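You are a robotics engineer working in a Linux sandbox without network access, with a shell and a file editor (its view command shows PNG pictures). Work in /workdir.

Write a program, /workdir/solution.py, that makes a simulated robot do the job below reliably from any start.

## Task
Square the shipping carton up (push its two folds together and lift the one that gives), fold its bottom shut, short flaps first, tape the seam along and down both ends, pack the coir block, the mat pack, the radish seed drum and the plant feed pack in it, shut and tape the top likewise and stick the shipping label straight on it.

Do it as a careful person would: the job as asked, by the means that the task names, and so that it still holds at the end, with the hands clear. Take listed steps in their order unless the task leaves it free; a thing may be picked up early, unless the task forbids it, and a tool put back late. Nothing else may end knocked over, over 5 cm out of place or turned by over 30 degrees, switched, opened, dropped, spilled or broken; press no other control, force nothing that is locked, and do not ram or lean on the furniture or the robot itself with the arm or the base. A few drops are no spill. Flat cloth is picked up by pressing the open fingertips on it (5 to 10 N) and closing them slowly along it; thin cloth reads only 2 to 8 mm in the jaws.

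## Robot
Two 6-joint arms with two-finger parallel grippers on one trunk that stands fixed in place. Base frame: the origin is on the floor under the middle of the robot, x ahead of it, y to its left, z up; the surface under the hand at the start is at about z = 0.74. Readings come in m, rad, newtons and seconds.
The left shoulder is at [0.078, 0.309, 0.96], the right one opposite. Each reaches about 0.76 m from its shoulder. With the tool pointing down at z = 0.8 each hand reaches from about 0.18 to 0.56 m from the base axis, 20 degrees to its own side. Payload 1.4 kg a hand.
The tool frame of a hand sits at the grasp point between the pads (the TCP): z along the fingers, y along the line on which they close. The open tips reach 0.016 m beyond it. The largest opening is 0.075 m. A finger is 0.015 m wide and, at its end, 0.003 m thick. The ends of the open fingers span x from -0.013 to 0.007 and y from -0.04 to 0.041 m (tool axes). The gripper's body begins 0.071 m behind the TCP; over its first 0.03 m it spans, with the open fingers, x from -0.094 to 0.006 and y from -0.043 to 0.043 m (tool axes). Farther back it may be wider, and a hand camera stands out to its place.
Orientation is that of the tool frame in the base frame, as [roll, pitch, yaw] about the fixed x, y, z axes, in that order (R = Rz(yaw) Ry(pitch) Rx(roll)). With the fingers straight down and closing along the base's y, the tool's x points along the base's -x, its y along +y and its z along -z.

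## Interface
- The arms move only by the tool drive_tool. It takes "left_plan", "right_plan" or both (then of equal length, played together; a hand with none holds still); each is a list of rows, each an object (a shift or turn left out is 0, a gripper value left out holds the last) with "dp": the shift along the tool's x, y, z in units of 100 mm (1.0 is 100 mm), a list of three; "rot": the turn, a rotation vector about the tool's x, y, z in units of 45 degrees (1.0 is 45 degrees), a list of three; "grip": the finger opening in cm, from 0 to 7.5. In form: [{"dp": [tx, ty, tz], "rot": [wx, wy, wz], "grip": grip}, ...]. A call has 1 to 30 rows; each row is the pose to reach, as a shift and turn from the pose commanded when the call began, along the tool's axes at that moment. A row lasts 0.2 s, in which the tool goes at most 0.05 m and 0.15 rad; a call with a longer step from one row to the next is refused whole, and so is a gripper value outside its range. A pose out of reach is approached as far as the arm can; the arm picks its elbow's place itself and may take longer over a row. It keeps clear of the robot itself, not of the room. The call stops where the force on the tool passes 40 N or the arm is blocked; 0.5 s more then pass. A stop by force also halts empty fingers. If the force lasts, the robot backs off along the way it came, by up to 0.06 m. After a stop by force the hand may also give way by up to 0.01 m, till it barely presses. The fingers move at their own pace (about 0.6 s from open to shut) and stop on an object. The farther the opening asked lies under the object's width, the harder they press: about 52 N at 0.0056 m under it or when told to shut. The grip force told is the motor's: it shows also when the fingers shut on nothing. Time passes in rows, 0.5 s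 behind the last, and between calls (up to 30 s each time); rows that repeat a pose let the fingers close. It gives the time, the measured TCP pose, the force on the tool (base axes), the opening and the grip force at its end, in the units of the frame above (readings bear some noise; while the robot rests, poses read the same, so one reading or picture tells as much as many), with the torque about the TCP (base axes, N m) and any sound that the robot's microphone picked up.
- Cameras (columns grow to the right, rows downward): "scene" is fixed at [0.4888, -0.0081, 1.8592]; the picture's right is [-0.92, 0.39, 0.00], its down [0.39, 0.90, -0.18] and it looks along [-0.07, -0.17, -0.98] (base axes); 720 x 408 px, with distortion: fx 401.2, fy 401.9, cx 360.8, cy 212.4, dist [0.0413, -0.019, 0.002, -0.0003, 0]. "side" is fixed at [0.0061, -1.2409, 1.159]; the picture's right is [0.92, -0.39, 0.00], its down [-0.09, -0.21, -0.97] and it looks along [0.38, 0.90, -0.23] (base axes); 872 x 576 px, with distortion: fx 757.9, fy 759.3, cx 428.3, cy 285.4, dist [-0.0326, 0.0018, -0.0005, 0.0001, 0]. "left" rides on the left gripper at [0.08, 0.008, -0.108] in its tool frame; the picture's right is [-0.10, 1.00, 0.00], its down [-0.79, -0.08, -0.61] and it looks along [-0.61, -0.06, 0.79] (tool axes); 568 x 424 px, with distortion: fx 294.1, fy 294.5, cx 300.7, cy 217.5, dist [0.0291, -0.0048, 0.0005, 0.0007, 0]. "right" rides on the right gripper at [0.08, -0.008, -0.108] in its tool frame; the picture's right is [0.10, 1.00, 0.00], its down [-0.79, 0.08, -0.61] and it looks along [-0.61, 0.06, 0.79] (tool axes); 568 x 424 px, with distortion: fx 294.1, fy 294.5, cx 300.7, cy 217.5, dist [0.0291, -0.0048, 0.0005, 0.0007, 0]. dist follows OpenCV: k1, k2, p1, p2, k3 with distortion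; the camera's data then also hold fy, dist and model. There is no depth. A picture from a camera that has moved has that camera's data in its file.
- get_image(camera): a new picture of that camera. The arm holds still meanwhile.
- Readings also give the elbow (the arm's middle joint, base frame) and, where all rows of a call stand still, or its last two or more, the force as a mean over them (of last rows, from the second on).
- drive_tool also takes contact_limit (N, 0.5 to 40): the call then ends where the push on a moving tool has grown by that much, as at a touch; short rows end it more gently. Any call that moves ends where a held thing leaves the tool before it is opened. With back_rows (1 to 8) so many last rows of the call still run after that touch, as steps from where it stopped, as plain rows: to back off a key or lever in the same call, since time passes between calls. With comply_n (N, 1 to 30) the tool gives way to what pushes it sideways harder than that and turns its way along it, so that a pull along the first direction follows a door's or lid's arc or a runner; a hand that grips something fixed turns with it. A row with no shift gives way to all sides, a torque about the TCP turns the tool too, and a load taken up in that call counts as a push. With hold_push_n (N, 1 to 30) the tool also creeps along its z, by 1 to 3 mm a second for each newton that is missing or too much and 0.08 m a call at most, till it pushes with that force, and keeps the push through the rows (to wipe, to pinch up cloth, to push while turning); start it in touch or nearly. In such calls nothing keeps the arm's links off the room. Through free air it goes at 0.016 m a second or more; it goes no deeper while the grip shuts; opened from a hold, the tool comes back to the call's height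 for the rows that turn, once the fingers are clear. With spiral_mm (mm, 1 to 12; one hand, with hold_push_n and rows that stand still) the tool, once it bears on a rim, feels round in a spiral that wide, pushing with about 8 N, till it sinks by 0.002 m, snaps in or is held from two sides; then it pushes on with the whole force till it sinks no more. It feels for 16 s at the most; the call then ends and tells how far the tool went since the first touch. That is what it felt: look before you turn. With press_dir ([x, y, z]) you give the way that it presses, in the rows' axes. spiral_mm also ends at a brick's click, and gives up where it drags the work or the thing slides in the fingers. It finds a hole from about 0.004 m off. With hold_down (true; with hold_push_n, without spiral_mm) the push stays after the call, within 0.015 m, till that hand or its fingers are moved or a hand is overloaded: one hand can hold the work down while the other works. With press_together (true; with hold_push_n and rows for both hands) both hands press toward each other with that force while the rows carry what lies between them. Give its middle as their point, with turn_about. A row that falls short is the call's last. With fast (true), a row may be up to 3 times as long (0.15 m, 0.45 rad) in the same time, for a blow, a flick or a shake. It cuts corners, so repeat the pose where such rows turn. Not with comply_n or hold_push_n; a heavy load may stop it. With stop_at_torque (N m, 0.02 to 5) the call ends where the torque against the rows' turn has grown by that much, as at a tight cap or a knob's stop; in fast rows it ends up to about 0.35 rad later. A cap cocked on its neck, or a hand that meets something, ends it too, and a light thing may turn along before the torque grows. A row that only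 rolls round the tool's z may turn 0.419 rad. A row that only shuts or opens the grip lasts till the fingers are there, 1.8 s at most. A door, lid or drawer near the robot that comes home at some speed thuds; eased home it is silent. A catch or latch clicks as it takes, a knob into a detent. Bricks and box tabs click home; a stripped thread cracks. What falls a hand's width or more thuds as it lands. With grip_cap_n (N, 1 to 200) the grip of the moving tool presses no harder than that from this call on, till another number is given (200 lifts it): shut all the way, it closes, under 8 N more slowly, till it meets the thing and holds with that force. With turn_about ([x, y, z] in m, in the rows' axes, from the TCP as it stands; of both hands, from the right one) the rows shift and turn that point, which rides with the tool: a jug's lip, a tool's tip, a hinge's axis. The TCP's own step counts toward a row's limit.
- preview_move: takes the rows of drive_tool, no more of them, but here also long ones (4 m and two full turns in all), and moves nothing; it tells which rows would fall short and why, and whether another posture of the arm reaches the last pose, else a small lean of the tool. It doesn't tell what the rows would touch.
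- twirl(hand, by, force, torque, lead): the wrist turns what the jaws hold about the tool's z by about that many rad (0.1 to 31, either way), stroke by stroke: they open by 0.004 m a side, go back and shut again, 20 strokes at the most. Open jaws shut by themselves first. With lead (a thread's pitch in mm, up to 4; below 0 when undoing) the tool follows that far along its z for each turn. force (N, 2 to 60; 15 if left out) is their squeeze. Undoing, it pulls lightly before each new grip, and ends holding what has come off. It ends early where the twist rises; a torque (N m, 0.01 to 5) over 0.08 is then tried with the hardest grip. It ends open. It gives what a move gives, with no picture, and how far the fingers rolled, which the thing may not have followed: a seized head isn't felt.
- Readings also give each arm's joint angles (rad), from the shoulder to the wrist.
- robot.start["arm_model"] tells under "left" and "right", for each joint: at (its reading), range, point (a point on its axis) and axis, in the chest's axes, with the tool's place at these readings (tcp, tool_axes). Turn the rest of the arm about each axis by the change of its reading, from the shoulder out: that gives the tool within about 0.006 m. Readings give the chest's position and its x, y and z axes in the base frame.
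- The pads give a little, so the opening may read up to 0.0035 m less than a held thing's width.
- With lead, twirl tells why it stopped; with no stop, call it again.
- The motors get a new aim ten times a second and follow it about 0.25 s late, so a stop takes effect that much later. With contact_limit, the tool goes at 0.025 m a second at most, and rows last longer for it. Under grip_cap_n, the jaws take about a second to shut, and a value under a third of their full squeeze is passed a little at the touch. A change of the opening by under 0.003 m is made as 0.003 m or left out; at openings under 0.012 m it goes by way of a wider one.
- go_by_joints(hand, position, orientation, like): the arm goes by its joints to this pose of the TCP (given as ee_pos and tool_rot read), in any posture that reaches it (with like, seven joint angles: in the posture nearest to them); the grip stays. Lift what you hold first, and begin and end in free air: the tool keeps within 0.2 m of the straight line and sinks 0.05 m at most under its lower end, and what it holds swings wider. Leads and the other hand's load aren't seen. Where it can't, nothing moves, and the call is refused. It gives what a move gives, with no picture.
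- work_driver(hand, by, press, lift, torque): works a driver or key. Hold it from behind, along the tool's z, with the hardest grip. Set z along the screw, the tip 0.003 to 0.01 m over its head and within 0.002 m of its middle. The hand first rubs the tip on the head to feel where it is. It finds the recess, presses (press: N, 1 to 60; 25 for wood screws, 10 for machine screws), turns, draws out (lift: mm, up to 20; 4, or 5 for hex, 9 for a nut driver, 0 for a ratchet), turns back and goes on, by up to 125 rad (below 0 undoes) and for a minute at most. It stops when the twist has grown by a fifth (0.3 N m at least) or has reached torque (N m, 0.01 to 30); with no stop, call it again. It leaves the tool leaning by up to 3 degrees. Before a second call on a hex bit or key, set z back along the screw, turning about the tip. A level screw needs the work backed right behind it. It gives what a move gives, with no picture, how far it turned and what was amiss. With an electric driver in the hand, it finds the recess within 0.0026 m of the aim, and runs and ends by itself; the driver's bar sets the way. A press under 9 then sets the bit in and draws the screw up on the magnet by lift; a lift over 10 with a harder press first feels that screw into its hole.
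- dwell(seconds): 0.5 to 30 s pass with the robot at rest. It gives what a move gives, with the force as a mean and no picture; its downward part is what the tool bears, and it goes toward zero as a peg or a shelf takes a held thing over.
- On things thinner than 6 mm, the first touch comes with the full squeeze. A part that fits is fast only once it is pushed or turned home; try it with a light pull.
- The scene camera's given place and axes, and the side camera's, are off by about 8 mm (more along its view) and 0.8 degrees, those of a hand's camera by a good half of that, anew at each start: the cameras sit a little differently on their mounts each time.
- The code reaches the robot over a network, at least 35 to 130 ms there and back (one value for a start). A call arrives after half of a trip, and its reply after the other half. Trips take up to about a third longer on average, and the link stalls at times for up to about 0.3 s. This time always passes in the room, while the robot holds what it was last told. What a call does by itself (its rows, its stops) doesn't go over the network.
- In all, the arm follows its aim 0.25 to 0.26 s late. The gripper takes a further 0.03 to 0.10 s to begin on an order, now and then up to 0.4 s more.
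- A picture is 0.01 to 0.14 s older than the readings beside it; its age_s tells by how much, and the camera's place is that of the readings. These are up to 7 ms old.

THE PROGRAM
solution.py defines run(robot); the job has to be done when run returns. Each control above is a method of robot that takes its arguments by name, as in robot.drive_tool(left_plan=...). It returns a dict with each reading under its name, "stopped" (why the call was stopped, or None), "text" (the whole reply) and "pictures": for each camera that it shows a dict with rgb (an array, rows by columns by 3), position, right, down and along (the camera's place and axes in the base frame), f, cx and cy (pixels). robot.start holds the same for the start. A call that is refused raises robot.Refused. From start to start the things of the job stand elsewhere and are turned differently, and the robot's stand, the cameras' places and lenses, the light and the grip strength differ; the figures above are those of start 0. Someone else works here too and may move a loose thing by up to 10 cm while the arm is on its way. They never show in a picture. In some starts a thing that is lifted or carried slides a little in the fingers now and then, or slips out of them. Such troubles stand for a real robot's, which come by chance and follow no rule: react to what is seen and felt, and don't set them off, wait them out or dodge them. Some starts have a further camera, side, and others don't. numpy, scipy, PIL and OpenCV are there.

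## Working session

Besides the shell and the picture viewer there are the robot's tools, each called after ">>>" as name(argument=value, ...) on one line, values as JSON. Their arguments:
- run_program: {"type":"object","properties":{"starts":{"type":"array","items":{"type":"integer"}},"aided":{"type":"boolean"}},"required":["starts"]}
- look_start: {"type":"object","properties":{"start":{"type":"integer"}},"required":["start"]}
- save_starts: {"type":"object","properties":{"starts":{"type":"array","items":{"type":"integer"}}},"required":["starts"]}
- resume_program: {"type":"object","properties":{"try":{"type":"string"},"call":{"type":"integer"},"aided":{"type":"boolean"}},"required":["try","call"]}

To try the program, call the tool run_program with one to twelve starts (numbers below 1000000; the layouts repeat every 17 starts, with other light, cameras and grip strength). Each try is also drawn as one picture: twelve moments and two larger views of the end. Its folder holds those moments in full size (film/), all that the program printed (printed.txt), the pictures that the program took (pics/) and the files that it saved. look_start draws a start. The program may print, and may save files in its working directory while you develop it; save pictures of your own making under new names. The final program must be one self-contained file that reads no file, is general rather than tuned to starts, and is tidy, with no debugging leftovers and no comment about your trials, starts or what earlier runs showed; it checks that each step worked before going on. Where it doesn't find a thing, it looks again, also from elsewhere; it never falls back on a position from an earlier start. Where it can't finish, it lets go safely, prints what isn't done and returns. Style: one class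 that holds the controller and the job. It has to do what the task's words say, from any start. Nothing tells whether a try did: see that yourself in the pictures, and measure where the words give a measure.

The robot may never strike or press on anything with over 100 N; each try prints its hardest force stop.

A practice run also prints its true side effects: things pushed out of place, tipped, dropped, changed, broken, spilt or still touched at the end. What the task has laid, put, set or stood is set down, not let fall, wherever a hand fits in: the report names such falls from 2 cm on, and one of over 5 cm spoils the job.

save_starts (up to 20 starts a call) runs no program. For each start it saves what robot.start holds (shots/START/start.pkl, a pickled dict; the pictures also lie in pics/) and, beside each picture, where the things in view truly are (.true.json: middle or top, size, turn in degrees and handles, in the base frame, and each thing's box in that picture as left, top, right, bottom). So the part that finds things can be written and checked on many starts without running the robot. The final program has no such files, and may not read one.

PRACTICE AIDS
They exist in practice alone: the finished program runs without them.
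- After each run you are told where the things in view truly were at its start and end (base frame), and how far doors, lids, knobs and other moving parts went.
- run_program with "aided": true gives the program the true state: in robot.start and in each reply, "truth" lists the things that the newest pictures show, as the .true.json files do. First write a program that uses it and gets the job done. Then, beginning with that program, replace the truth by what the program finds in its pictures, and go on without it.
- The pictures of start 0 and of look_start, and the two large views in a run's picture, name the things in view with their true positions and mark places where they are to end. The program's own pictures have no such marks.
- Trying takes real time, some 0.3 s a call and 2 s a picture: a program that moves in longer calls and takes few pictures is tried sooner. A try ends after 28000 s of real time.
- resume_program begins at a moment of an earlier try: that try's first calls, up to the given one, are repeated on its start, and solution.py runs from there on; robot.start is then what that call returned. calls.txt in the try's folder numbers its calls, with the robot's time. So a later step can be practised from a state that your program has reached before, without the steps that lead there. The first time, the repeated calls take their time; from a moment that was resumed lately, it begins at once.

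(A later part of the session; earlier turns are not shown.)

```bash
cd /workdir; sed -n 24,400p src/60_carton.py; grep -n "def cheapest" -A22 src/*.py | cut -d- -f3-
```

```text
    def square_up(self, keen=True):
        """Pushes the two folds together, lifts the one that gives, and bends the creases far enough to stay square.

        The fold gives most easily to a fingertip at the very crease (keen); the finger's flank needs more force, but less aim.
        """
        carton = self.things["carton"]
        u, yaw, first = carton.R[:, 0], heading(carton.R[:, 0]), float(carton.angle) if carton.angle > 5 else 2
        stopper, lifter = ("left", "right") if yaw < 0 else ("right", "left")
        fold = vec(*carton.p[:2], self.table_z + CARD) - ((LENGTH + WIDTH * cos(first)) / 2 + 0.01) * u
        roll, rest, rise, start = wrap(yaw + 90, 180), fold - 0.003 * u, 0.001 if keen else -0.003, max(first, 34)

        def corner(angle):
            return fold + (LENGTH + WIDTH * cos(angle)) * u + WIDTH * sin(angle) * Z

        def stop(angle, push=ZERO, off=ZERO):
            return by_tip(rest + off, leaning(yaw, 30 + angle / 7, roll), 0.0, push)

        def astride(angle, push=ZERO, off=ZERO):
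            """One finger lies on the back wall, the other pushes the corner."""
            tilt = np.interp(angle, (10, 45, 110, 150), (12, 26, 28, 15))
            R, drop = leaning(yaw, -tilt, roll) @ rot(Y, -min(angle / 3, 15)), 0.06 * sin(tilt)
            beyond = max(-drop * sin(tilt) / cos(tilt), (CARD - (drop - CARD) * cos(angle)) / sin(angle))
            point = corner(angle) + (beyond - 0.03 * cos(tilt)) * u + (CARD - drop / 2) * Z - TIP_RADIUS * R[:, 2]
            return by_tip(point + off, R, 0.06, push)

        def beside(angle, push=ZERO, off=ZERO):
            R = leaning(yaw, -22 if keen else 3, roll) @ rot(Y, -min(angle / 3, 15))
            return by_tip(corner(angle) + (0.003 + angle / 15000) * u + (rise - angle / 15000) * Z + off, R, 0.0, push)

        def go(speed, stops=(), lifts=(), hold=0):
            ways = {stopper: list(map(ease_stop, stops)), lifter: list(map(ease_lift, lifts))}
            self.move(speed, hold=hold, **{hand: some for hand, some in ways.items() if some})

        def bend(hold, angles, down=0.0, speed=0.05):
            forces = [np.clip(280 / angle, 4, 26) * unit(fold - corner(angle)) for angle in angles]
            go(speed, [stop(angle, -0.9 * (f @ u) * u - 4 * Z) for angle, f in zip(angles, forces)],
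               [hold(angle, f - down * angle / 100 * Z) for angle, f in zip(angles, forces)])

        ease_stop = self.easer(stopper, [stop(2, off=0.05 * Z), stop(104)], range(-25, 1, 5))
        ease_lift = self.easer(lifter, [beside(2, off=0.05 * Z + 0.025 * u), beside(90), astride(90), astride(136)], range(-15, 1, 5))
        self.travel(**{stopper: ease_stop(stop(first, off=0.05 * (Z - sin(first) * u))),
                       lifter: ease_lift(beside(first, off=0.05 * Z + 0.025 * u) if first < start else astride(start, off=0.04 * (u + Z)))})
        self.confirm("carton", *SIDE)
        go(0.05, [stop(first, off=0.008 * Z)])
        for sink in (0.004, 0.003, 0.002):
            rest = self.tip(stopper) - sink * Z
            go(0.05, [stop(first, -4 * Z)])
        if keen and first < 5:
            go(0.05, lifts=[beside(2, push, 0.025 * u) for push in (ZERO, -4 * Z)])
            height = self.tip(lifter)[2] + 0.0095
            rise = height - corner(2)[2]
            for off in np.linspace(0.024, 0.004, 6):
                go(0.04, lifts=[beside(2, off=off * u)])
                rise += 0.7 * (height - self.tip(lifter)[2])
        elif first < start:
            go(0.05, lifts=[beside(first - 1, off=0.025 * u)])
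        fold += ((rest - fold) @ u + 0.003) * u
        if first < start:
            go(0.04, [stop(first, 4 * u - 5 * Z)], [beside(first), beside(first, -9 * u)])
            if (self.tip(lifter) - corner(first)) @ u < -0.025:
                raise Trouble("the fingers have missed the fold")
            bend(beside, [first])
            bend(beside, [max(first, 11)], speed=0.02)
            bend(beside, [angle for angle in (15, 20, 30, 45, 60, 75, 90, 104) if angle > first])
            self.wait(6)
            go(0.1, [stop(2, -2 * Z)], [beside(angle, off=off * u) for angle, off in ((90, 0), (75, 0), (60, 0), (45, 0.003), (35, 0.03))])
            go(0.1, lifts=[beside(35, off=0.03 * u + 0.07 * Z), astride(55, off=0.03 * (u + Z))], hold=2)
        go(0.06, lifts=[astride(start + 8, off=0.022 * u), astride(start, off=0.014 * u)])
        bend(astride, np.linspace(start, 100, 7), 4)
        go(0.1, [stop(60, off=0.05 * Z - 0.025 * u)])
        self.note("carton", changed(carton, angle=110, p=(fold + corner(110)) / 2))
        self.stow(stopper, outward=35)
        go(0.05, lifts=[astride(angle, -u - 5 * Z) for angle in (112, 124, 136)])
        self.wait(15)
        go(0.06, lifts=[astride(angle, off=off * (u + Z)) for angle, off in ((130, 0), (110, 0.003), (95, 0.006), (85, 0.012), (80, 0.04))])
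        self.note("carton", *[changed(carton, angle=angle, p=(fold + corner(angle)) / 2) for angle in (135, 85)])

    def carry_carton(self, end, spot, yaw):
        """Takes the carton by a long flap of one end and stands it, with that end up, at a spot or as nearly so as a hand can."""
        carton = self.things["carton"]
        opening, plates = end * carton.R[:, 1], carton_plates(carton)
        points = np.vstack([lattice(plate) for plate in plates.values()])
        axis, tip = unit(np.cross(opening, Z)), np.arccos(min(opening[2], 1)) / DEG

        def plan(choice):
            (ease, hand, wall, turn), stages = choice, []
            shift, turn = spot + 0.03 * ease * unit(arm_foot(hand)[:2] - spot) - carton.p[:2], turn + SIDE[hand] * min(30 * ease, 40)
            lifts = vec(0, 0.01, 0.015, 0.015, 0.012, 0, -0.002) + tip / 90 * vec(0, 0.008, 0.015, 0.03, 0.03, 0, 0)
            sags = vec(0, 5, 6, 6, 6, 5, 0) + tip / 90 * vec(13, 7, 3, 2, 1, 1, 0)
            for raised, part, lift, sag in zip((0, 0.3, 0.62, 0.85, 1, 1, 1), (0, 0.1, 0.3, 0.6, 1, 1, 1), lifts, sags):
                R = rot(Z, part * turn) @ rot(axis, raised * tip) @ carton.R
                glide = raised ** 4 * max(lift - 0.012, 0) * unit(R @ plates[wall].centre)
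                p = vec(*carton.p[:2] + part * shift - glide[:2], self.table_z + lift - (points @ R[2]).min())
                stages.append(changed(carton, p=p, R=R, flaps=carton.flaps | {(wall, end): carton.flaps.get((wall, end), 0) - sag}))
            flaps = [placed([carton_plates(stage)[wall, end]], stage.p, stage.R)[0] for stage in stages[:1] + stages + stages[-1:]]
            pitch, flip = (a[:, None] for a in grid(range(-25, 71, 5), (0, 180)))
            slant, aside = -end * cos(flip) * pitch, cos(flip) * np.interp(pitch, (25, 50, 70), (0, 0.03, 0.022))
            along = FLAP / 2 + vec(0.035, *[-0.017] * len(stages), 0.03)
            axes = np.array([flap.axes for flap in flaps])
            p = np.array([flap.centre for flap in flaps]) + apply(axes, end * along[:, None] * Y + aside[..., None] * X)
            best = self.rate(hand, p, axes @ rot(Z, slant) @ rot(X, 90 * end) @ rot(Z, flip), 0.04,
                             (slant[:, 0] / 50) ** 2 + abs(turn) / 180 + ease * (1.5 if tip > 45 else 6), ignore=("carton", "arm"))[0]
            return changed(best, hand=hand, stages=stages)

        grasps = list(product(SIDE, [wall for wall in LONG if carton.R[2] @ plates[wall].centre > -0.03],
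                              wrap(yaw - heading(carton.R[:, 0]) + vec(0, 180))))
        best = cheapest(lambda ease: cheapest(plan, [(ease, *grasp) for grasp in grasps]), (0, 1, 3), 2.5)
        log('   carry', best.hand, best.index // 2 * 5 - 25, best.index % 2, best.cost, best.room, best.gap, best.stages[-1].p)
        hand, (before, first, *ways, after) = best.hand, best.ways
        self.make_way(OTHER[hand], best.balls)
        self.travel(**{hand: before._replace(grip=0.04)})
        self.confirm("carton", hand)
        self.move(0.06, **{hand: first})
        self.set_grip(hand, 0)
        if self.gap(hand) < 0.001 and not self.rehearsal:
            raise Trouble("the flap is not in the fingers")
        for k in range(len(ways) - 2): self.move(0.1, **{hand: ways[k]}) #X
        self.note("carton", *best.stages)
        self.move(0.04, **{hand: ways[-2:]})
        self.set_grip(hand, 0.04)
        self.move(**{hand: after})

    def tumble(self, work, turn=90, twist=0):
        """Squeezes the carton between its long walls and sets it at the work's spot, turned about the line between the hands.

        Two fingertips of the right hand drive it, the left hand is the pivot.
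        """
        carton, parts = self.things["carton"], vec(0, 0, 0.22, 0.5, 0.78, 1, 1)
        yaw = wrap(heading(carton.R[:, 2]) - 45, 180) - 45
        frames = rot(Z, yaw + parts * (work.yaw - yaw))
        turned, across = frames @ rot(Y, parts * turn) @ frames[0].T @ carton.R, frames[..., 1]
        points = np.vstack([lattice(plate) for plate in carton_plates(carton).values()])
        lows = (turned @ points.T)[:, 2].min(1) - vec(0, 0.02, 0.02, 0.02, 0.02, 0.02, -0.002)
        middles = np.c_[carton.p[:2] + parts[:, None] * (work.spot - carton.p[:2]), self.table_z - lows]
        axles, reach = middles + 0.012 * turned[..., 1], (WIDTH / 2 + CARD + TIP_RADIUS) * across
        start, first, last = (a[:, None] for a in grid(range(50, 81, 5), *[range(0, 31, 5)] * 2))
        slant = first + (last - first) * np.linspace(0, 1, len(parts)) ** 3
        R = frames @ rot(Y, start + parts * turn) @ rot(X, twist - 90) @ rot(Y, slant)
        drive = self.rate("right", axles - reach - R @ TIP, R, 0.075, ((slant / 15) ** 2).mean(1), ignore=("carton", "arm"))[0]
        R = leaning(*(a[:, None] for a in grid(range(-90, -40, 10), range(40, 90, 10), range(0, 360, 30))))
        effort, R = (4 * R[:, 0, 1, 1]) ** 2 + (3 * R[:, 0, 1, 0] + 0.6) ** 2, frames @ R
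        pivot = self.rate("left", axles + reach - R @ TIP, R, 0.0, effort, ignore=("carton", "arm"))[0]
        log('turn', start[drive.index], first[drive.index], last[drive.index], drive.cost, pivot.cost)

        def ways(steps, force=0.0, off=0.0):
            return {hand: [Way(way.p + off * out, way.R, grip, -force * out) for way, out in zip(plan.ways, SIDE[hand] * across)][steps]
                    for hand, plan, grip in (("left", pivot, 0.0), ("right", drive, 0.075))}

        self.travel(**{hand: way[0] for hand, way in ways(slice(1), off=0.025).items()})
        self.confirm("carton", *SIDE)
        self.settle(*SIDE)
        self.move(0.04, **ways(slice(1), 12))
        self.move(0.08, **ways(slice(1, 4), 12))
        self.move(0.08, **ways(slice(4, -1), 12))
        self.move(0.05, **ways(slice(-1, None), 12))
        self.move(0.04, **ways(slice(-1, None)))
        self.move(0.06, **ways(slice(-1, None), off=0.025))
        self.note("carton", *[changed(carton, p=p + 0.002 * Z, R=R) for p, R in zip(middles, turned)])

    # ------------------------------------------------------------ folding

    def lid(self):
        """The upper face of the standing carton: its middle, and axes along the seam (away), to its left and up."""
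        carton = self.things["carton"]
        yaw = wrap(heading(carton.R[:, 0]) + 45, 180) - 45
        p, R = carton.p + (HEIGHT + CARD) / 2 * Z, rot(Z, yaw)
        return Record(p=p, R=R, yaw=yaw, end=1 if carton.R[2, 1] > 0 else -1, at=lambda *local: p + R @ vec(*local))

    def wall_toward(self, way):
        carton = self.things["carton"]
        return max(WALLS, key=lambda wall: way @ carton.R @ carton_plates(carton)[wall].axes[:, 2])

    def with_flap(self, wall, angle):
        carton = self.things["carton"]
        return changed(carton, flaps={**carton.flaps, (wall, self.lid().end): angle})

    def on_flap(self, wall, angle, radius=0.055, off=0.0):
        """Where a fingertip is that touches a flap folded by angle, and the way that it pushes."""
        carton, end = self.with_flap(wall, angle), self.lid().end
        flap = placed([carton_plates(carton)[wall, end]], carton.p, carton.R)[0]
        return flap.centre + flap.axes @ vec(0, end * (radius - FLAP / 2), 0.006 + off), -flap.axes[:, 2]

    def fold_pair(self, walls, starts, deepest, force, way_at):
        """Both hands lead opposite flaps round their creases in step, pushing as hard as the card needs."""
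        angles = starts
        for stroke in range(14):
            targets, ways, lags = np.minimum(np.maximum(angles, starts) + (22 if stroke else 12), deepest), {}, []
            for hand, wall, start, angle, target in zip(SIDE, walls, starts, angles, targets):
                push = force * min((target - start) / 25, 1) * self.on_flap(wall, (angle + 2 * target) / 3)[1]
                ways[hand] = way_at(hand, target)._replace(push=push)
            self.move(0.05, **ways)
            for hand, wall, target in zip(SIDE, walls, targets):
                hinge, inward = self.on_flap(wall, 0, 0, -0.006)
                arm = self.on_flap(wall, target)[0] + self.pose(hand).p - ways[hand].p - hinge
                lags.append(target - np.arctan2(arm @ inward, arm[2]) / DEG - 6)
            angles, force = targets - np.mean(lags), np.clip(force + np.clip(np.mean(lags) / 10, -1, 1.5), 2, 16)
            log('   fold', np.round(targets - lags), force)
            if np.ptp(lags) > 30 or angles.max() > deepest + 25:
                raise Trouble("a hand has lost its flap")
            if angles.min() > deepest - max(5, 2.5 * (force - 7)):
                return
        raise Trouble("the flaps do not fold")

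    def fold_flaps(self):
        """Folds the flaps on the left and right and holds them there a while, since the card springs back.

        Each flap starts between open jaws, where the outer pad pushes it without sliding.
        """
        walls = {hand: self.wall_toward(side * Y) for hand, side in SIDE.items()}
        short = walls["left"] in SHORT
        deepest, seconds = (146, 15) if short else (92, 10)
        starts = {hand: self.things["carton"].flaps.get((wall, self.lid().end), 0) for hand, wall in walls.items()}

        def plain(hand, angle, off=0.0, up=0.0):
            inward, side = heading(self.on_flap(walls[hand], 0)[1]), SIDE[hand]
            tilt = np.interp(angle, (100, 150), (18, 3)) if short else np.interp(angle, (15, 50), (18, 48))
            grip = np.interp(angle, (92, 110) if short else (64, 86), (0.04, 0)) * (up < 0.05)
            R = leaning(inward, tilt, inward + 90 * side) @ rot(Y, angle / 12 - 22)
            apart = ZERO if short else 0.015 * min(angle / 45, 1) * rot(Z, inward - 90)[:, 0]
            point = self.on_flap(walls[hand], angle, np.interp(angle, (90, 146), (0.06, 0.054)), off - 0.003)[0]
            return by_tip(point + up * Z - grip / 2 * side * R[:, 1] + apart, R, grip)

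        def way_at(hand, *where):
            return eased[hand](plain(hand, *where))

        eased = {hand: self.easer(hand, [plain(hand, 0, 0.015, 0.045), plain(hand, 50), plain(hand, deepest), plain(hand, deepest / 3, 0, 0.05)],
                                  range(-25, 16, 5), range(-20, 21, 10), range(-10, 11, 5)) for hand in SIDE}
        self.travel(**{hand: way_at(hand, start, 0.015, 0.045) for hand, start in starts.items()})
        self.confirm("carton", *SIDE)
        self.move(0.06, **{hand: way_at(hand, start, 0.015) for hand, start in starts.items()})
        self.fold_pair(walls.values(), vec(*starts.values()), deepest, 4.5 if short else 6.5, way_at)
        self.wait(seconds)
        self.move(0.08, **{hand: [way_at(hand, 0.7 * deepest)._replace(grip=0.0), way_at(hand, deepest / 3, 0, 0.05)] for hand in SIDE})
        for wall in walls.values():
            self.things["carton"] = changed(self.with_flap(wall, 0.6 * deepest), angle=88)

    def spread_flaps(self):
        """Bends the long flaps back from within, since they bar the short ones if they lean inward."""
        carton, ways = self.things["carton"], {}
        for hand, side in SIDE.items():
            wall = max(LONG, key=lambda wall: self.on_flap(wall, 0)[1] @ vec(-side, -side, 0))
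            start = carton.flaps[wall, self.lid().end]
            tips = np.array([self.on_flap(wall, angle, 0.06, off)[0] + up * Z for angle, off, up in
                             ((start, -0.026, 0.045), (start, -0.026, 0), (-16 - start / 4, -0.012, 0), (0, -0.02, 0), (0, -0.02, 0.045))])
            tilt, roll = grid(range(15, 50, 10), range(0, 360, 15))
            R = leaning(-90 * side, tilt[:, None], roll[:, None] + 0 * tips[:, 0])
            ways[hand] = self.rate(hand, tips - R @ TIP, R, 0.0, ((tilt - 35) / 20) ** 2 + sin(roll + 90 * side) ** 2, ("carton",))[0].ways
            ways[hand][2] = ways[hand][2]._replace(push=-3 * self.on_flap(wall, 0)[1])
            self.travel(**{hand: ways[hand][0]._replace(grip=0.0)})
        self.confirm("carton", *SIDE)
        self.move(0.05, **{hand: run[1:3] for hand, run in ways.items()})
        self.wait(8)
        self.move(0.06, **{hand: run[3:] for hand, run in ways.items()})
        for wall in LONG:
            self.things["carton"] = self.with_flap(wall, 0)

    def hold_flaps(self):
        """The left hand presses both long flaps down, one finger on each."""
        lid, carton = self.lid(), self.things["carton"]
        walls = [self.wall_toward(side * lid.R[:, 1]) for side in (1, -1)]
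        start = min(np.mean([carton.flaps[wall, lid.end] for wall in walls]), 60)

        def way_at(angle, force, up=0.0):
            a, b = (self.on_flap(wall, angle, 0.058)[0] for wall in walls)
            return by_tip((a + b) / 2 - 0.03 * lid.R[:, 0] + up * Z, lid.R @ leaning(0, 25, 0), min(norm(a - b) - 0.004, 0.075), -force * Z)

        ways = [way_at(start, 0, 0.03)._replace(grip=0.075)] + [way_at(start + part * (90 - start), 20 * part) for part in np.linspace(0, 1, 4)]
        above, *ways = map(self.easer("left", ways, range(-40, 11, 5), range(-20, 21, 10), range(-10, 11, 5)), ways)
        self.travel(left=above)
        self.confirm("carton", "left")
        self.sight_roller()
        self.move(0.04, left=ways)
        self.things["carton"] = changed(carton, flaps=carton.flaps | {(wall, lid.end): 90 for wall in WALLS})
src/10_shapes.py:73:def cheapest(plan, choices, enough=0):
    """The cheapest of the plans that can be made for the choices, or the first one that is cheap enough."""
    plans, fault = [], Trouble("there is no room")
    for choice in choices:
        try:
            plans.append(plan(choice))
        except Trouble as trouble:
            fault = trouble
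        if plans and plans[-1].cost < enough:
            break
    if not plans:
        raise fault
    return min(plans, key=lambda made: made.cost)
```

```bash
cd /workdir; ./Q 087_start9 ">> squaring" | head -50; grep EXC runs/087_start9/log.txt | cut -c150-
```

```text
>> squaring the carton
224 R 374,6,808 e-1,-2,-1 r1 F1,0,4 g0
225 L 451,403,817 e0,0,1 r0 F-12,-4,0 g0
   confirm .91/327 at 416,206,750 y79 w1 0,0,0,0 0,0,0,0 err -1,0,-3 max 4
231 R 370,7,763 e-5,-3,-4 r1 F-2,-3,6 g0
232 R 370,6,762 e0,-1,3 r1 F3,-3,14 g0
233 R 371,6,762 e1,0,3 r1 F4,-1,10 g0
234 R 371,6,763 e0,0,2 r1 F5,2,4 g0
235 L 449,404,758 e-3,0,-8 r0 F-1,1,8 g0
236 L 448,403,760 e-3,0,-8 r1 F5,4,-2 g0
237 L 449,398,765 e-2,0,-8 r1 F5,3,-3 g0
238 L 448,395,766 e-2,0,-9 r1 F8,4,-3 g0
239 L 445,390,769 e-4,-1,-7 r1 F10,4,-2 g0
240 L 444,387,768 e-5,0,-7 r1 F11,5,-4 g0 # w2 [.402,.128,.748] y80 t0
241 L 443,383,767 e-4,0,-7 r1 F10,5,-2 g0 # w2 [.402,.125,.748] y80 t0
242 R 370,7,763 e0,1,3 r1 F2,-4,6 g0 L 443,374,769 e-2,0,-6 r1 F11,13,-4 g0 # w2 [.402,.12,.748] y79 t0
243 R 370,11,766 e0,5,6 r2 F-3,-22,5 g0 L 442,369,771 e-4,-6,-4 r1 F13,28,-2 g0 # w3 [.401,.12,.748] y79 t0
244 R 371,11,766 e0,5,6 r2 F4,-18,4 g0 L 440,366,799 e-5,-6,1 r1 F11,24,3 g0 # w13 [.401,.12,.748] y80 t0
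245 R 371,2,761 e1,-1,2 r0 F0,-3,9 g0 L 405,188,908 e-4,-10,0 r2 F8,2,2 g0 # w109 [.401,.121,.75] y79 t1
247 R 373,6,763 e3,0,2 r1 F-4,-4,3 g0 L 445,380,852 e1,1,-1 r0 F-9,-6,-1 g0 # w49 [.403,.121,.748] y79 t0
248 L 425,302,901 e-3,-1,-5 r1 F8,3,0 g60
249 L 434,328,840 e1,2,0 r1 F-9,-1,2 g60 # w24 [.403,.12,.749] y78 t0
250 R 374,8,761 e4,4,2 r1 F1,0,7 g0 L 389,180,882 e-16,-3,-18 r4 F9,2,0 g60 # w30 [.407,.129,.748] y80 t0
251 R 365,-20,806 e-1,0,-3 r0 F-2,1,-5 g0
252 R 279,-462,1033 e-3,2,-4 r1 F2,0,-2 g0
253 L 378,118,847 e-13,4,-14 r3 F1,2,4 g60
255 L 421,265,939 e0,0,-1 r0 F-8,-4,-3 g60
256 L 329,243,975 e-1,-1,0 r1 F6,1,1 g0
257 R 313,-18,993 e0,-1,-4 r1 F-7,-5,-4 g0
   guesses [.29,.41,.19,.42,.9,.9,.9]
   carton .90/364 at 415,192,787 y80 w29 0,0,2,-1 -1,0,3,-1 err -3,0,-1 max 4
== 263 squaring the carton
arse:777 squaring_steps:1990 carry_carton:1401 cheapest:302 cheapest:296 <lambda>:1401 cheapest:302 cheapest:296 plan:1395 rate:865
```

```bash
cd /workdir; for r in runs/081_start{0,2,3,4,11,15,16} runs/087_start{5,8,10,13,23,28,32}; do echo -n "$(basename $r): "; awk '/>> squaring/{f=1} f&&/box/{for(i=1;i<=NF;i++) if($i~/^w[0-9]/) printf "%s ",$i} f&&/^==/{f=0; printf "| "}' $r/log.txt; echo; done; ./S 087_start32 | grep -v "confirm\|   =" | cut -c1-150 | head -32; ./Q 087_start32 ">> standing" | head -12
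```

```text
081_start0: w2 w2 w2 w2 w12 w106 w55 w33 w105 w104 w135 w92 | 
081_start2: w2 w2 w2 w12 w107 w51 w34 w104 w103 w135 w92 | 
081_start3: w2 w12 w106 w52 w34 w101 w101 w135 w92 | 
081_start4: w2 w2 w2 w12 w107 w48 w33 w104 w104 w135 w92 | 
081_start11: w2 w2 w2 w11 w105 w45 w33 w102 w102 w135 w92 | 
081_start15: w2 w2 w10 w107 w48 w33 w104 w104 w104 w135 w91 | 
081_start16: w2 w2 w2 w2 w11 w106 w52 w32 w105 w104 w135 w92 | 
087_start5: w2 w2 w2 w2 w11 w107 w55 w32 w105 w104 w135 w92 | 
087_start8: w2 w2 w2 w13 w106 w55 w34 w107 w106 w135 w135 w92 | 
087_start10: w2 w2 w2 w11 w106 w56 w34 w108 w107 w135 w135 w92 | 
087_start13: w2 w2 w2 w12 w105 w55 w34 w105 w105 w135 w92 | 
087_start23: w2 w2 w2 w12 w107 w52 w33 w106 w106 w106 w135 w92 | 
087_start28: w2 w2 | w2 w2 w11 w105 w54 w33 w103 w103 w135 w92 | 
087_start32: w2 w2 w2 w2 w13 w2 | w2 w12 w2 w2 w2 w2 | w2 w2 w3 w15 w2 w2 | w2 w2 w2 w3 w15 w2 | w2 w12 w102 w50 w39 w100 w95 w135 w92 | 
   calibrated 0.867
   work [0.44, -0.09] -30.0 1.985 0.09 0.011 0.009 {'c': (0.011, 88, '440,-90,872'), 'r': 'r tumble:1443', 'a': 'lr fold_pair:1485', 'g': 'lr tumble:1
   squaring [0.334, -0.356, 0.751] -115.649 0.0 0.325 0.23 0.011 0.143 {'r': 'l carry_carton:1411', 'g': 'l carry_carton:1405', 'a': 'l carry_carton:1
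>> moving the mat pack aside
   carton 0.94/367 at 335,-355,750 y-116 w2 0,0,0,0 0,0,0,0 err 4,3,1 max 4
   squaring [0.335, -0.355, 0.75] -115.893 0.0 0.325 0.224 0.011 0.143 {'r': 'l carry_carton:1411', 'g': 'l carry_carton:1405', 'a': 'l carry_carton:1
>> laying the tape gun ready
   carton 0.96/359 at 336,-355,751 y-116 w2 0,0,0,0 0,0,0,0 err 4,3,2 max 4
   squaring [0.336, -0.355, 0.751] -115.683 0.0 0.325 0.227 0.011 0.143 {'r': 'l carry_carton:1411', 'g': 'l carry_carton:1405', 'a': 'l carry_carton:
>> squaring the carton
   guesses [0.17, 0.89, 0.04, 0.89, 0.94, 0.54, 0.14]
   carton 0.94/296 at 312,-350,750 y-118 w3 0,0,-1,3 0,0,3,-1 err 3,1,1 max 4
   squaring [0.312, -0.35, 0.75] -118.157 0.0 0.325 0.175 0.011 0.146 {'r': 'l carry_carton:1405', 'g': 'l carry_carton:1407', 'a': 'l carry_carton:14
>> squaring the carton
   guesses [0.19, 0.94, 0.04, 0.94, 0.56, 0.55, 0.36]
   carton 0.94/301 at 316,-345,750 y-114 w3 0,0,-1,3 0,0,3,-1 err 3,2,0 max 4
   squaring [0.316, -0.345, 0.75] -114.422 0.0 0.325 0.172 0.011 0.145 {'r': 'l carry_carton:1405', 'g': 'l carry_carton:1407', 'a': 'l carry_carton:1
>> squaring the carton
   guesses [0.2, 0.96, 0.16, 0.96, 0.52, 0.52, 0.14]
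   carton 0.96/303 at 315,-341,750 y-112 w3 0,0,-1,3 0,0,3,-1 err 3,2,0 max 4
   squaring [0.315, -0.341, 0.75] -112.008 0.0 0.325 0.18 0.011 0.136 {'r': 'l carry_carton:1411', 'g': 'l carry_carton:1407', 'a': 'l carry_carton:14
>> squaring the carton
   guesses [0.19, 0.94, 0.22, 0.94, 0.54, 0.55, 0.11]
   carton 0.94/305 at 316,-337,749 y-110 w3 0,0,-1,3 0,0,3,-1 err 3,2,0 max 4
   squaring [0.316, -0.337, 0.749] -109.504 0.0 0.325 0.19 0.011 0.131 {'r': 'l carry_carton:1413', 'g': 'l carry_carton:1407', 'a': 'l carry_carton:1
>> squaring the carton
   carton 0.85/431 at 354,-243,821 y-104 w92 -1,0,-5,0 0,0,3,0 err 2,1,0 max 4
>> standing the carton bottom up at -90 degrees
TROUBLE the flap is not in the fingers carry_carton:1410
   carton 0.82/434 at 362,-249,823 y-107 w89 -3,0,-3,2 0,0,3,0 err 2,1,2 max 4
>> standing the carton bottom up at -90 degrees
TROUBLE the flap is not in the fingers carry_carton:1410
>> standing the carton bottom up at -90 degrees
   carry left 65 1 1.969 .247 .027 [.44,-.09,.87]
310 L 205,-176,924 e-1,2,-9 r2 F0,0,5 g38
   confirm .71/240 at 350,-242,823 y-105 w93 0,1,-3,2 0,0,3,-3 err -2,2,2 max 3
314 L 255,-191,924 e0,-1,3 r1 F-3,5,4 g41 # b:-1,-1,1,1 w89 [.36,-.25,.744] y-108 t0
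315 L 255,-191,921 e0,-1,0 r1 F-3,6,3 g0
TROUBLE the flap is not in the fingers carry_carton:1410
316 L 256,-192,922 e0,-1,1 r0 F-3,5,4 g0 R 252,-367,973 e-2,0,1 r0 F2,-4,3 g0
317 L 256,-192,921 e0,-1,0 r0 F-2,4,5 g15
318 L 255,-191,960 e0,0,-1 r0 F-2,0,-6 g15
319 L 255,-191,958 e0,0,-2 r0 F-2,4,0 g15 R 250,-367,973 e-2,0,1 r0 F4,-5,2 g0
320 R 248,-367,973 e-3,1,0 r0 F2,-2,2 g15
```

```bash
cd /workdir; awk '/>> squaring/{n++} n==1||n==3||n==5' runs/087_start32/log.txt | grep -A1 -E "^ [0-9]+ [0-9]+s .* g[0-9]+ [LR] |>> squaring" | grep -v "^--" | sed -E 's/^ +box/ #/; s/ [bt]:[-0-9,]+//g; s/^ ([0-9]+) [0-9]+s/\1/; s/0\.([0-9])/.\1/g; s/, /,/g' | tr '\n' '~' | sed 's/~ #/ #/g' | tr '~' '\n' | cut -c1-150 | head -24; echo; ./Q 087_start28 ">> squaring" | sed -n 8,20p; cat > b.py <<'E'
from off import *
ims=[]
for f in views('087_start32','left'):
    n=int(f.split('view')[1][:4])
    if n==312:
        s,v=load(f); ims.append(text(v.rgb.copy(),n))
P=sorted(glob.glob('runs/087_start32/pics/*'))
print(len(P),[os.path.basename(p) for p in P if 305<int(os.path.basename(p)[:3])<318][:12])
mont(ims+[cv2.imread(sorted(glob.glob('runs/087_start32/film/*.*g'))[9])[...,::-1]],2,560)
E
python3 b.py
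```

```text
>> squaring the carton
122 L 420,-169,808 e3,3,1 r0 F-8,9,1 g0
140 L 414,-171,757 e-1,-2,3 r3 F6,2,10 g0 R 259,-503,768 e0,7,-2 r1 F-2,-13,-3 g0 # w2 [.373,-.275,.744] y-116 t0
141 L 410,-178,760 e-6,-9,6 r4 F19,12,8 g0 R 259,-496,768 e1,14,-2 r3 F-9,-24,-4 g0 # w2 [.374,-.274,.744] y-116 t0
142 L 410,-178,761 e-6,-9,7 r3 F19,10,4 g0 R 258,-492,797 e-1,16,4 r3 F-7,-23,1 g0 # w13 [.373,-.274,.744] y-116 t0
143 L 397,-177,754 e-19,-9,2 r3 F0,-2,6 g0 R 332,-337,901 e-2,10,-2 r2 F5,-5,1 g0 # w2 [.345,-.285,.744] y-119 t0
145 L 413,-175,757 e-2,-6,3 r1 F-9,8,4 g0 R 254,-513,847 e0,0,-1 r1 F-1,7,0 g0
146 R 286,-442,904 e0,0,0 r0 F2,-6,1 g60
148 L 411,-173,755 e-5,-5,3 r1 F2,-3,5 g0 R 327,-325,888 e-12,8,-11 r3 F4,-5,-1 g60
149 L 428,-145,798 e1,1,-5 r0 F0,-2,-3 g0
>> squaring the carton
196 L 398,-158,807 e2,4,0 r1 F-11,10,2 g0
214 L 392,-160,758 e-2,-1,3 r1 F0,5,2 g0 R 243,-495,767 e0,7,-2 r1 F-2,-12,-3 g0 # w2 [.352,-.264,.744] y-115 t0
215 L 389,-165,761 e-5,-7,6 r2 F8,20,2 g0 R 244,-488,768 e1,14,-1 r3 F-9,-22,-1 g0 # w3 [.352,-.262,.744] y-115 t0
216 L 389,-165,760 e-5,-7,5 r2 F12,15,3 g0 R 244,-484,798 e1,16,6 r4 F-5,-24,2 g0 # w15 [.352,-.262,.744] y-115 t0
217 L 382,-164,755 e-13,-7,2 r3 F7,-7,1 g0 R 312,-329,901 e-3,9,-1 r2 F4,-5,0 g0 # w2 [.34,-.274,.747] y-112 t1
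219 L 394,-163,757 e0,-5,2 r1 F-10,9,3 g0 R 237,-505,845 e-2,1,-2 r0 F-2,7,1 g0 # w2 [.341,-.274,.744] y-112 t0
222 L 386,-164,756 e-8,-7,2 r2 F8,-6,1 g0 R 308,-316,889 e-11,7,-10 r3 F4,-4,0 g60
223 L 406,-135,798 e1,0,-6 r0 F1,-2,-4 g0
>> squaring the carton
276 L 382,-144,806 e2,3,-1 r1 F-10,10,1 g0
288 L 372,-142,758 e-1,-1,3 r0 F5,1,4 g0 R 256,-487,759 e-2,6,-2 r1 F1,-10,-3 g0 # w2 [.345,-.25,.744] y-110 t0
289 L 370,-148,760 e-4,-7,5 r1 F12,17,3 g0 R 256,-482,759 e-2,11,-2 r2 F-7,-25,-2 g0
290 L 370,-147,760 e-3,-7,5 r1 F18,10,4 g0 R 256,-478,784 e-2,13,0 r3 F-3,-24,1 g0 # w12 [.345,-.25,.745] y-110 t1

213 L 435,55,766 e0,0,2 r0 F7,0,7 g0
214 R 287,-320,764 e-7,-1,-7 r2 F0,-1,4 g0
215 R 290,-321,770 e-4,-3,-2 r1 F1,-2,-5 g0
216 R 291,-318,772 e-4,-3,-3 r2 F3,-4,-4 g0
217 R 293,-313,772 e-4,-3,-3 r1 F3,-3,-3 g0
218 R 294,-310,773 e-4,-3,-3 r1 F3,-4,-3 g0
219 R 296,-306,773 e-3,-3,-3 r1 F5,-5,-2 g0
220 R 296,-303,773 e-5,-3,-3 r1 F3,-4,-2 g0
221 L 434,54,766 e0,-1,3 r1 F12,3,8 g0 R 307,-274,783 e5,22,7 r6 F3,-3,-2 g0 # w2 [.396,-.055,.751] y-111 t0
222 L 378,-31,795 e-56,-85,31 r19 F1,0,2 g0 R 317,-228,811 e15,69,35 r22 F0,-2,-2 g0 # w2 [.37,-.109,.751] y-109 t0
223 L 379,-25,785 e-56,-80,21 r19 F-7,2,3 g0 R 320,-225,836 e18,70,37 r23 F3,-3,-4 g0
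224 L 426,43,763 e-9,-13,1 r3 F-13,1,5 g0 R 363,-122,904 e-1,6,-5 r2 F-5,-4,-1 g0
226 L 426,42,765 e-8,-13,2 r3 F10,-5,0 g0 R 294,-300,849 e-4,1,-4 r1 F-4,4,-1 g0
238 ['308_left.json', '308_left.png', '310_right.json', '310_right.png', '311_scene.json', '311_scene.png', '312_side.json', '312_side.png', '316_left.json', '316_left.png']
```

View /workdir/v/a.png

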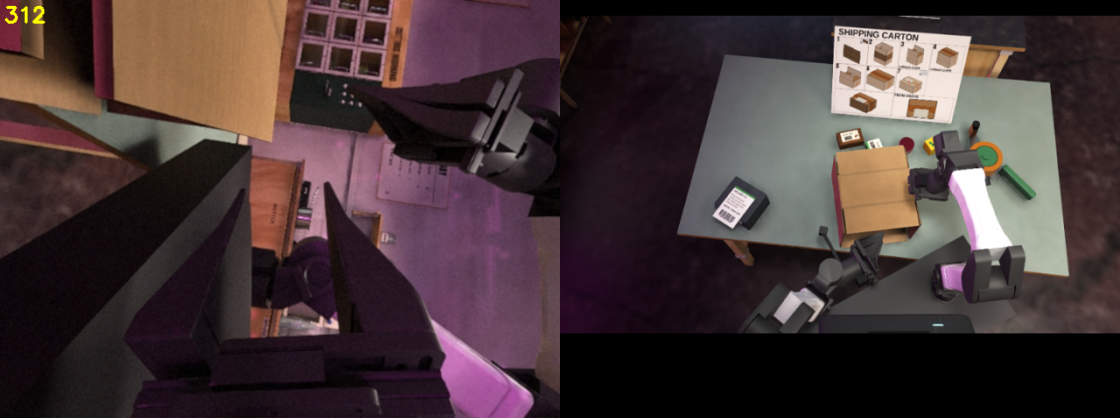

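```bash
cd /workdir; cat > b.py <<'E'
from off import *
s=mark('087_start32',marks('087_start32')[2]); c=s.things['carton']; u=c.R[:,0]; fold=vec(*c.p[:2],s.table_z+CARD)-.175*u
for a in (2,10,15,20,30,45,60,80):
    k=changed(c,angle=a,p=fold+((LENGTH+WIDTH*cos(a))*u+WIDTH*sin(a)*Z)/2); P=np.vstack([lattice(b,5) for b in solid(k)])
    print(a,[round(box_distance(P,b).min(),3).item() for b in ROBOT_BODY],end='; ')
print()
ims=[]
V=[f for f in views('087_start8') if 596<=int(f.split('view')[1][:4])<=613]
for f in V:
    s,v=load(f); t=true_thing(s.T,'radish seed drum'); px=project(v,t.p+.03*Z)
    sc=likeness([v],LOOKS['radish seed drum'],np.array([np.r_[t.p,0],np.r_[s.things['radish seed drum'].p,0]]))
    print(f[-16:],px,sc)
    if 0<px[0]<v.rgb.shape[1] and 0<px[1]<v.rgb.shape[0]:
        im=np.pad(dots(masked(v),px,(0,255,0)),((80,80),(80,80),(0,0))); x,y=px.astype(int); ims.append(im[y:y+160,x:x+160])
mont(ims,4,300)
E
python3 b.py; for r in runs/081_start{0,2,3,4,11,15,16} runs/087_start{5,8,9,10,13,23,28}; do awk '/>> squaring/{f=1} f&&/g0 [LR] /{print $5,$11; f=0}' $r/log.txt; done | tr '\n' ';'
```

```text
2 [0.073, 0.282, 0.446, 0.131]; 10 [0.05, 0.281, 0.45, 0.115]; 15 [0.038, 0.281, 0.45, 0.106]; 20 [0.025, 0.281, 0.45, 0.099]; 30 [0.008, 0.281, 0.45, 0.086]; 45 [0.004, 0.281, 0.449, 0.074]; 60 [0.013, 0.281, 0.449, 0.075]; 80 [0.035, 0.28, 0.443, 0.081]; 
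view0597_left.pk [326.412 154.795] (array([0.786, 0.489], dtype=float32), array([0.903, 1.   ], dtype=float32))
iew0598_scene.pk [221.244  57.162] (array([0.781, 0.556], dtype=float32), array([0.705, 0.782], dtype=float32))
view0610_left.pk [792.473 709.64 ] (array([0.42, 0.42], dtype=float32), array([0., 0.], dtype=float32))
iew0612_right.pk [520.367 116.646] (array([0.59 , 0.558], dtype=float32), array([1., 1.], dtype=float32))
iew0613_scene.pk [221.244  57.162] (array([0.42, 0.42], dtype=float32), array([0., 0.], dtype=float32))
e0,-1,3 e-3,1,-6;e0,-1,3 e-5,3,-5;e0,-1,3 e-4,7,-1;e-1,-1,2 e-2,3,-3;e-2,-3,3 e-3,4,-3;e-1,-3,2 e1,2,-2;e0,-1,2 e2,3,-2;e0,-2,3 e-2,3,-2;e-1,-2,3 e-6,2,-7;e0,1,3 e-2,0,-6;e0,-2,3 e-4,2,-8;e0,-1,3 e-4,5,-5;e0,-1,3 e-3,2,-5;e0,-1,3 e5,22,7;e0,-1,3 e-3,4,-2;
```

View /workdir/v/a.png

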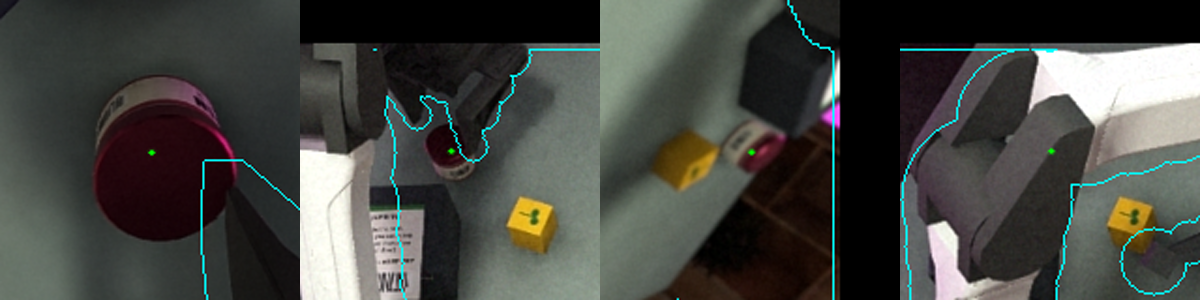

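```bash
cd /workdir; python3 - <<'E'
from ed import *
sub("""                self.spot_best(name, views[-1:], views, reach=0.16, leeway=0.025)""",
"""                near = [view for view in views[:-1] if norm(view.p - self.things[name].p) < 0.5]
                self.spot_best(name, views[-1:], near + views[-1:], reach=0.16, leeway=0.025)""")
sub("max(first, 34)","max(first, 30)")
sub("""lifts=[beside(2, push, 0.025 * u) for push in (ZERO, -4 * Z)])""","""lifts=[beside(2, -force * Z, 0.025 * u - force / 1500 * Z) for force in (0, 4.5)])""")
sub("""            if (self.tip(lifter) - corner(first)) @ u < -0.025:""","""            if (self.pose(lifter).p - self.aim(lifter).p) @ u < -0.015:""")
sub("""        self.note("carton", changed(carton, angle=110, p=(fold + corner(110)) / 2))
""","""        self.note("carton", *map(opened, (30, 50, 110)))
""")
sub("""*[changed(carton, angle=angle, p=(fold + corner(angle)) / 2) for angle in (135, 85)])""","""*map(opened, (135, 85)))""")
sub("""        def stop(angle, push=ZERO, off=ZERO):
""","""        def opened(angle):
            return changed(carton, angle=angle, p=(fold + corner(angle)) / 2)

        def stop(angle, push=ZERO, off=ZERO):
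""")
sub("""            best = self.rate(hand, p, axes @ rot(Z, slant)""","""            p[:, :2] += carton.p - stages[0].p - tip / 9000 * Z
            best = self.rate(hand, p, axes @ rot(Z, slant)""")
sub("""        for k in range(len(ways) - 2): self.move(0.1, **{hand: ways[k]}) #X
""","""        for way in ways[:-2]:
            self.move(0.1, **{hand: way})
""")
sub("""            self.carry_carton(end, work.spot, work.yaw)
""","""            self.carry_carton(end, work.spot, work.yaw)
            if norm(self.things["carton"].p[:2] - work.spot) > 0.01:
                raise Trouble("the carton cannot be turned there")
""")
E
./S 087_start23 | grep -v "   =" | tail -42 | head -14 | cut -c1-140; ./Q 087_start23 ">> tipping the carton onto its bottom" | head -14 | cut -c1-200; grep -A14 "TROUBLE.*row 10" runs/087_start5/log.txt | cut -c1-140; grep "spot gun" runs/087_start5/log.txt | tail -22 | uniq | head -8
```

```text
   guesses [0.1, 0.1, 0.55, 0.3]
   carton 0.55/458 at 523,-82,793 y143 w89 90,90,90,90 6,-3,-2,0 err 15,-8,-89 max 160
>> standing the carton top up at -90 degrees
   confirm 0.06/139 at 527,-89,791 y144 w89 90,90,90,90 5,-3,-2,0 err 18,15,-91 max 162
TROUBLE the carton has moved carry_carton:1406 confirm:1258
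   guesses [0.24, 0.24, 0.06, 0.06]
   carton 0.24/495 at 527,-103,791 y138 w89 90,90,90,90 0,-2,0,1 err 15,-3,-91 max 162
TROUBLE the carton is not to be made out observe:1241 find_carton:1230
   guesses [0.14, 0.14, 0.47, 0.47]
   carton 0.47/516 at 524,-113,796 y150 w90 90,90,90,90 7,-2,-5,3 err -14,11,-51 max 157
>> standing the carton top up at -90 degrees
   confirm 0.31/205 at 524,-114,791 y145 w90 90,90,90,90 7,-2,-6,3 err -31,27,-56 max 162
TROUBLE the carton has moved carry_carton:1406 confirm:1258
   guesses [0.53, 0.53, 0.53, 0.53]
>> tipping the carton onto its bottom
turn [65] [20] [20] 2.946 1.227
432 L 451,88,855 e-2,0,2 r1 F-13,-1,2 g0
433 R 355,-132,840 e-6,-1,-9 r2 F1,-1,5 g73
   confirm .57/315 at 421,-28,845 y-37 w88 90,90,90,90 2,0,0,3 err 1,-1,-1 max 4
439 L 453,88,851 e0,0,-1 r0 F-10,0,3 g0 R 364,-130,852 e3,0,3 r1 F-1,2,-6 g73
440 L 443,65,851 e-1,-1,-2 r1 F12,13,-4 g0 R 370,-106,854 e-1,1,4 r2 F-10,-20,9 g73 # b:90,90,90,90 w88 [.395,-.097,.846] y67 t88
441 L 448,61,886 e-1,-1,5 r1 F-8,8,2 g0 R 375,-110,875 e-2,1,-3 r0 F-11,-9,1 g73 # b:90,90,90,90 w88 [.399,-.1,.846] y66 t88
442 L 458,56,829 e-2,0,3 r1 F-9,11,3 g0 R 396,-119,837 e8,-2,15 r6 F-8,-11,8 g73 # b:90,90,90,90 w88 [.426,-.109,.846] y73 t88
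443 L 457,56,807 e-2,0,3 r2 F-10,12,5 g0 R 398,-120,823 e10,-3,23 r6 F-8,-15,12 g73 # b:90,90,90,90 w88 [.426,-.11,.846] y74 t88
444 L 463,57,805 e4,0,1 r1 F-7,1,2 g0 R 395,-122,812 e7,-5,12 r4 F-1,-3,5 g73 # b:90,90,90,90 w88 [.423,-.11,.846] y73 t88
445 L 470,79,804 e0,0,0 r0 F-15,-2,4 g0 R 376,-140,799 e-2,0,-1 r1 F-2,4,-5 g73 # b:90,90,90,90 w88 [.423,-.11,.846] y72 t88
446 R 357,-181,951 e1,1,-1 r1 F0,-1,-4 g0
447 L 345,126,969 e3,-2,1 r1 F9,1,3 g0
TROUBLE a move was cut short: stopped in row 10 (right hand): the held thing left the tool; the commanded pose is now the measured one tape:
 811 1386s R 564,-228,1185 e2,-1,9 r3 F-1,-1,-4 g52 [422,214,-14 t0 c434,121,2]
 812 1387s L 382,-12,921 e-6,5,-6 r2 F5,-5,1 g75 R 564,-228,1185 e0,-1,0 r0 F3,0,0 g52
 813 1388s R 564,-228,1185 e0,-1,0 r0 F4,0,0 g52
 814 1389s R 562,-228,1210 e1,-1,-6 r1 F-9,2,-7 g52
 815 1390s L 369,-4,911 e-12,8,-10 r3 F2,-4,1 g75 R 563,-228,1206 e0,0,-4 r1 F0,1,4 g52
 816 1391s L 368,-2,911 e-13,10,-11 r4 F1,-1,0 g75
 817 1393s L 372,-6,962 e-9,6,1 r2 F-1,1,-5 g75
 819 1396s R 313,-394,1038 e-4,3,3 r0 F5,-1,4 g52
 820 1400s L 311,384,1006 e-11,-5,-1 r2 F6,0,4 g75
 821 1403s L 348,125,966 e-1,1,-3 r1 F-7,1,-4 g0
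 822 1406s R 338,-180,963 e-5,2,-2 r1 F-7,-1,-2 g0
   carton 0.94/478 at 421,-30,800 y158 w88 90,90,90,90 85,81,52,52 err 0,0,4 max 4
   spot gun 0.96/1.0 err 4,0,1 0
 828 1413s L 147,548,1005 e-2,3,1 r2 F1,4,2 g0
   spot gun 0.56/0.4 NO err -4,-16,1 7
   spot gun 0.00/0.0 NO
   spot gun 0.54/0.2 NO err 13,-12,1 17
   spot gun 0.00/0.0 NO
   spot gun 0.73/0.7 err 8,-26,1 4
   spot gun 0.47/0.2 NO err 21,-6,1 8
   spot gun 0.60/0.9 NO err -3,-26,1 2
   spot gun 0.48/0.1 NO err 12,1,1 6
```

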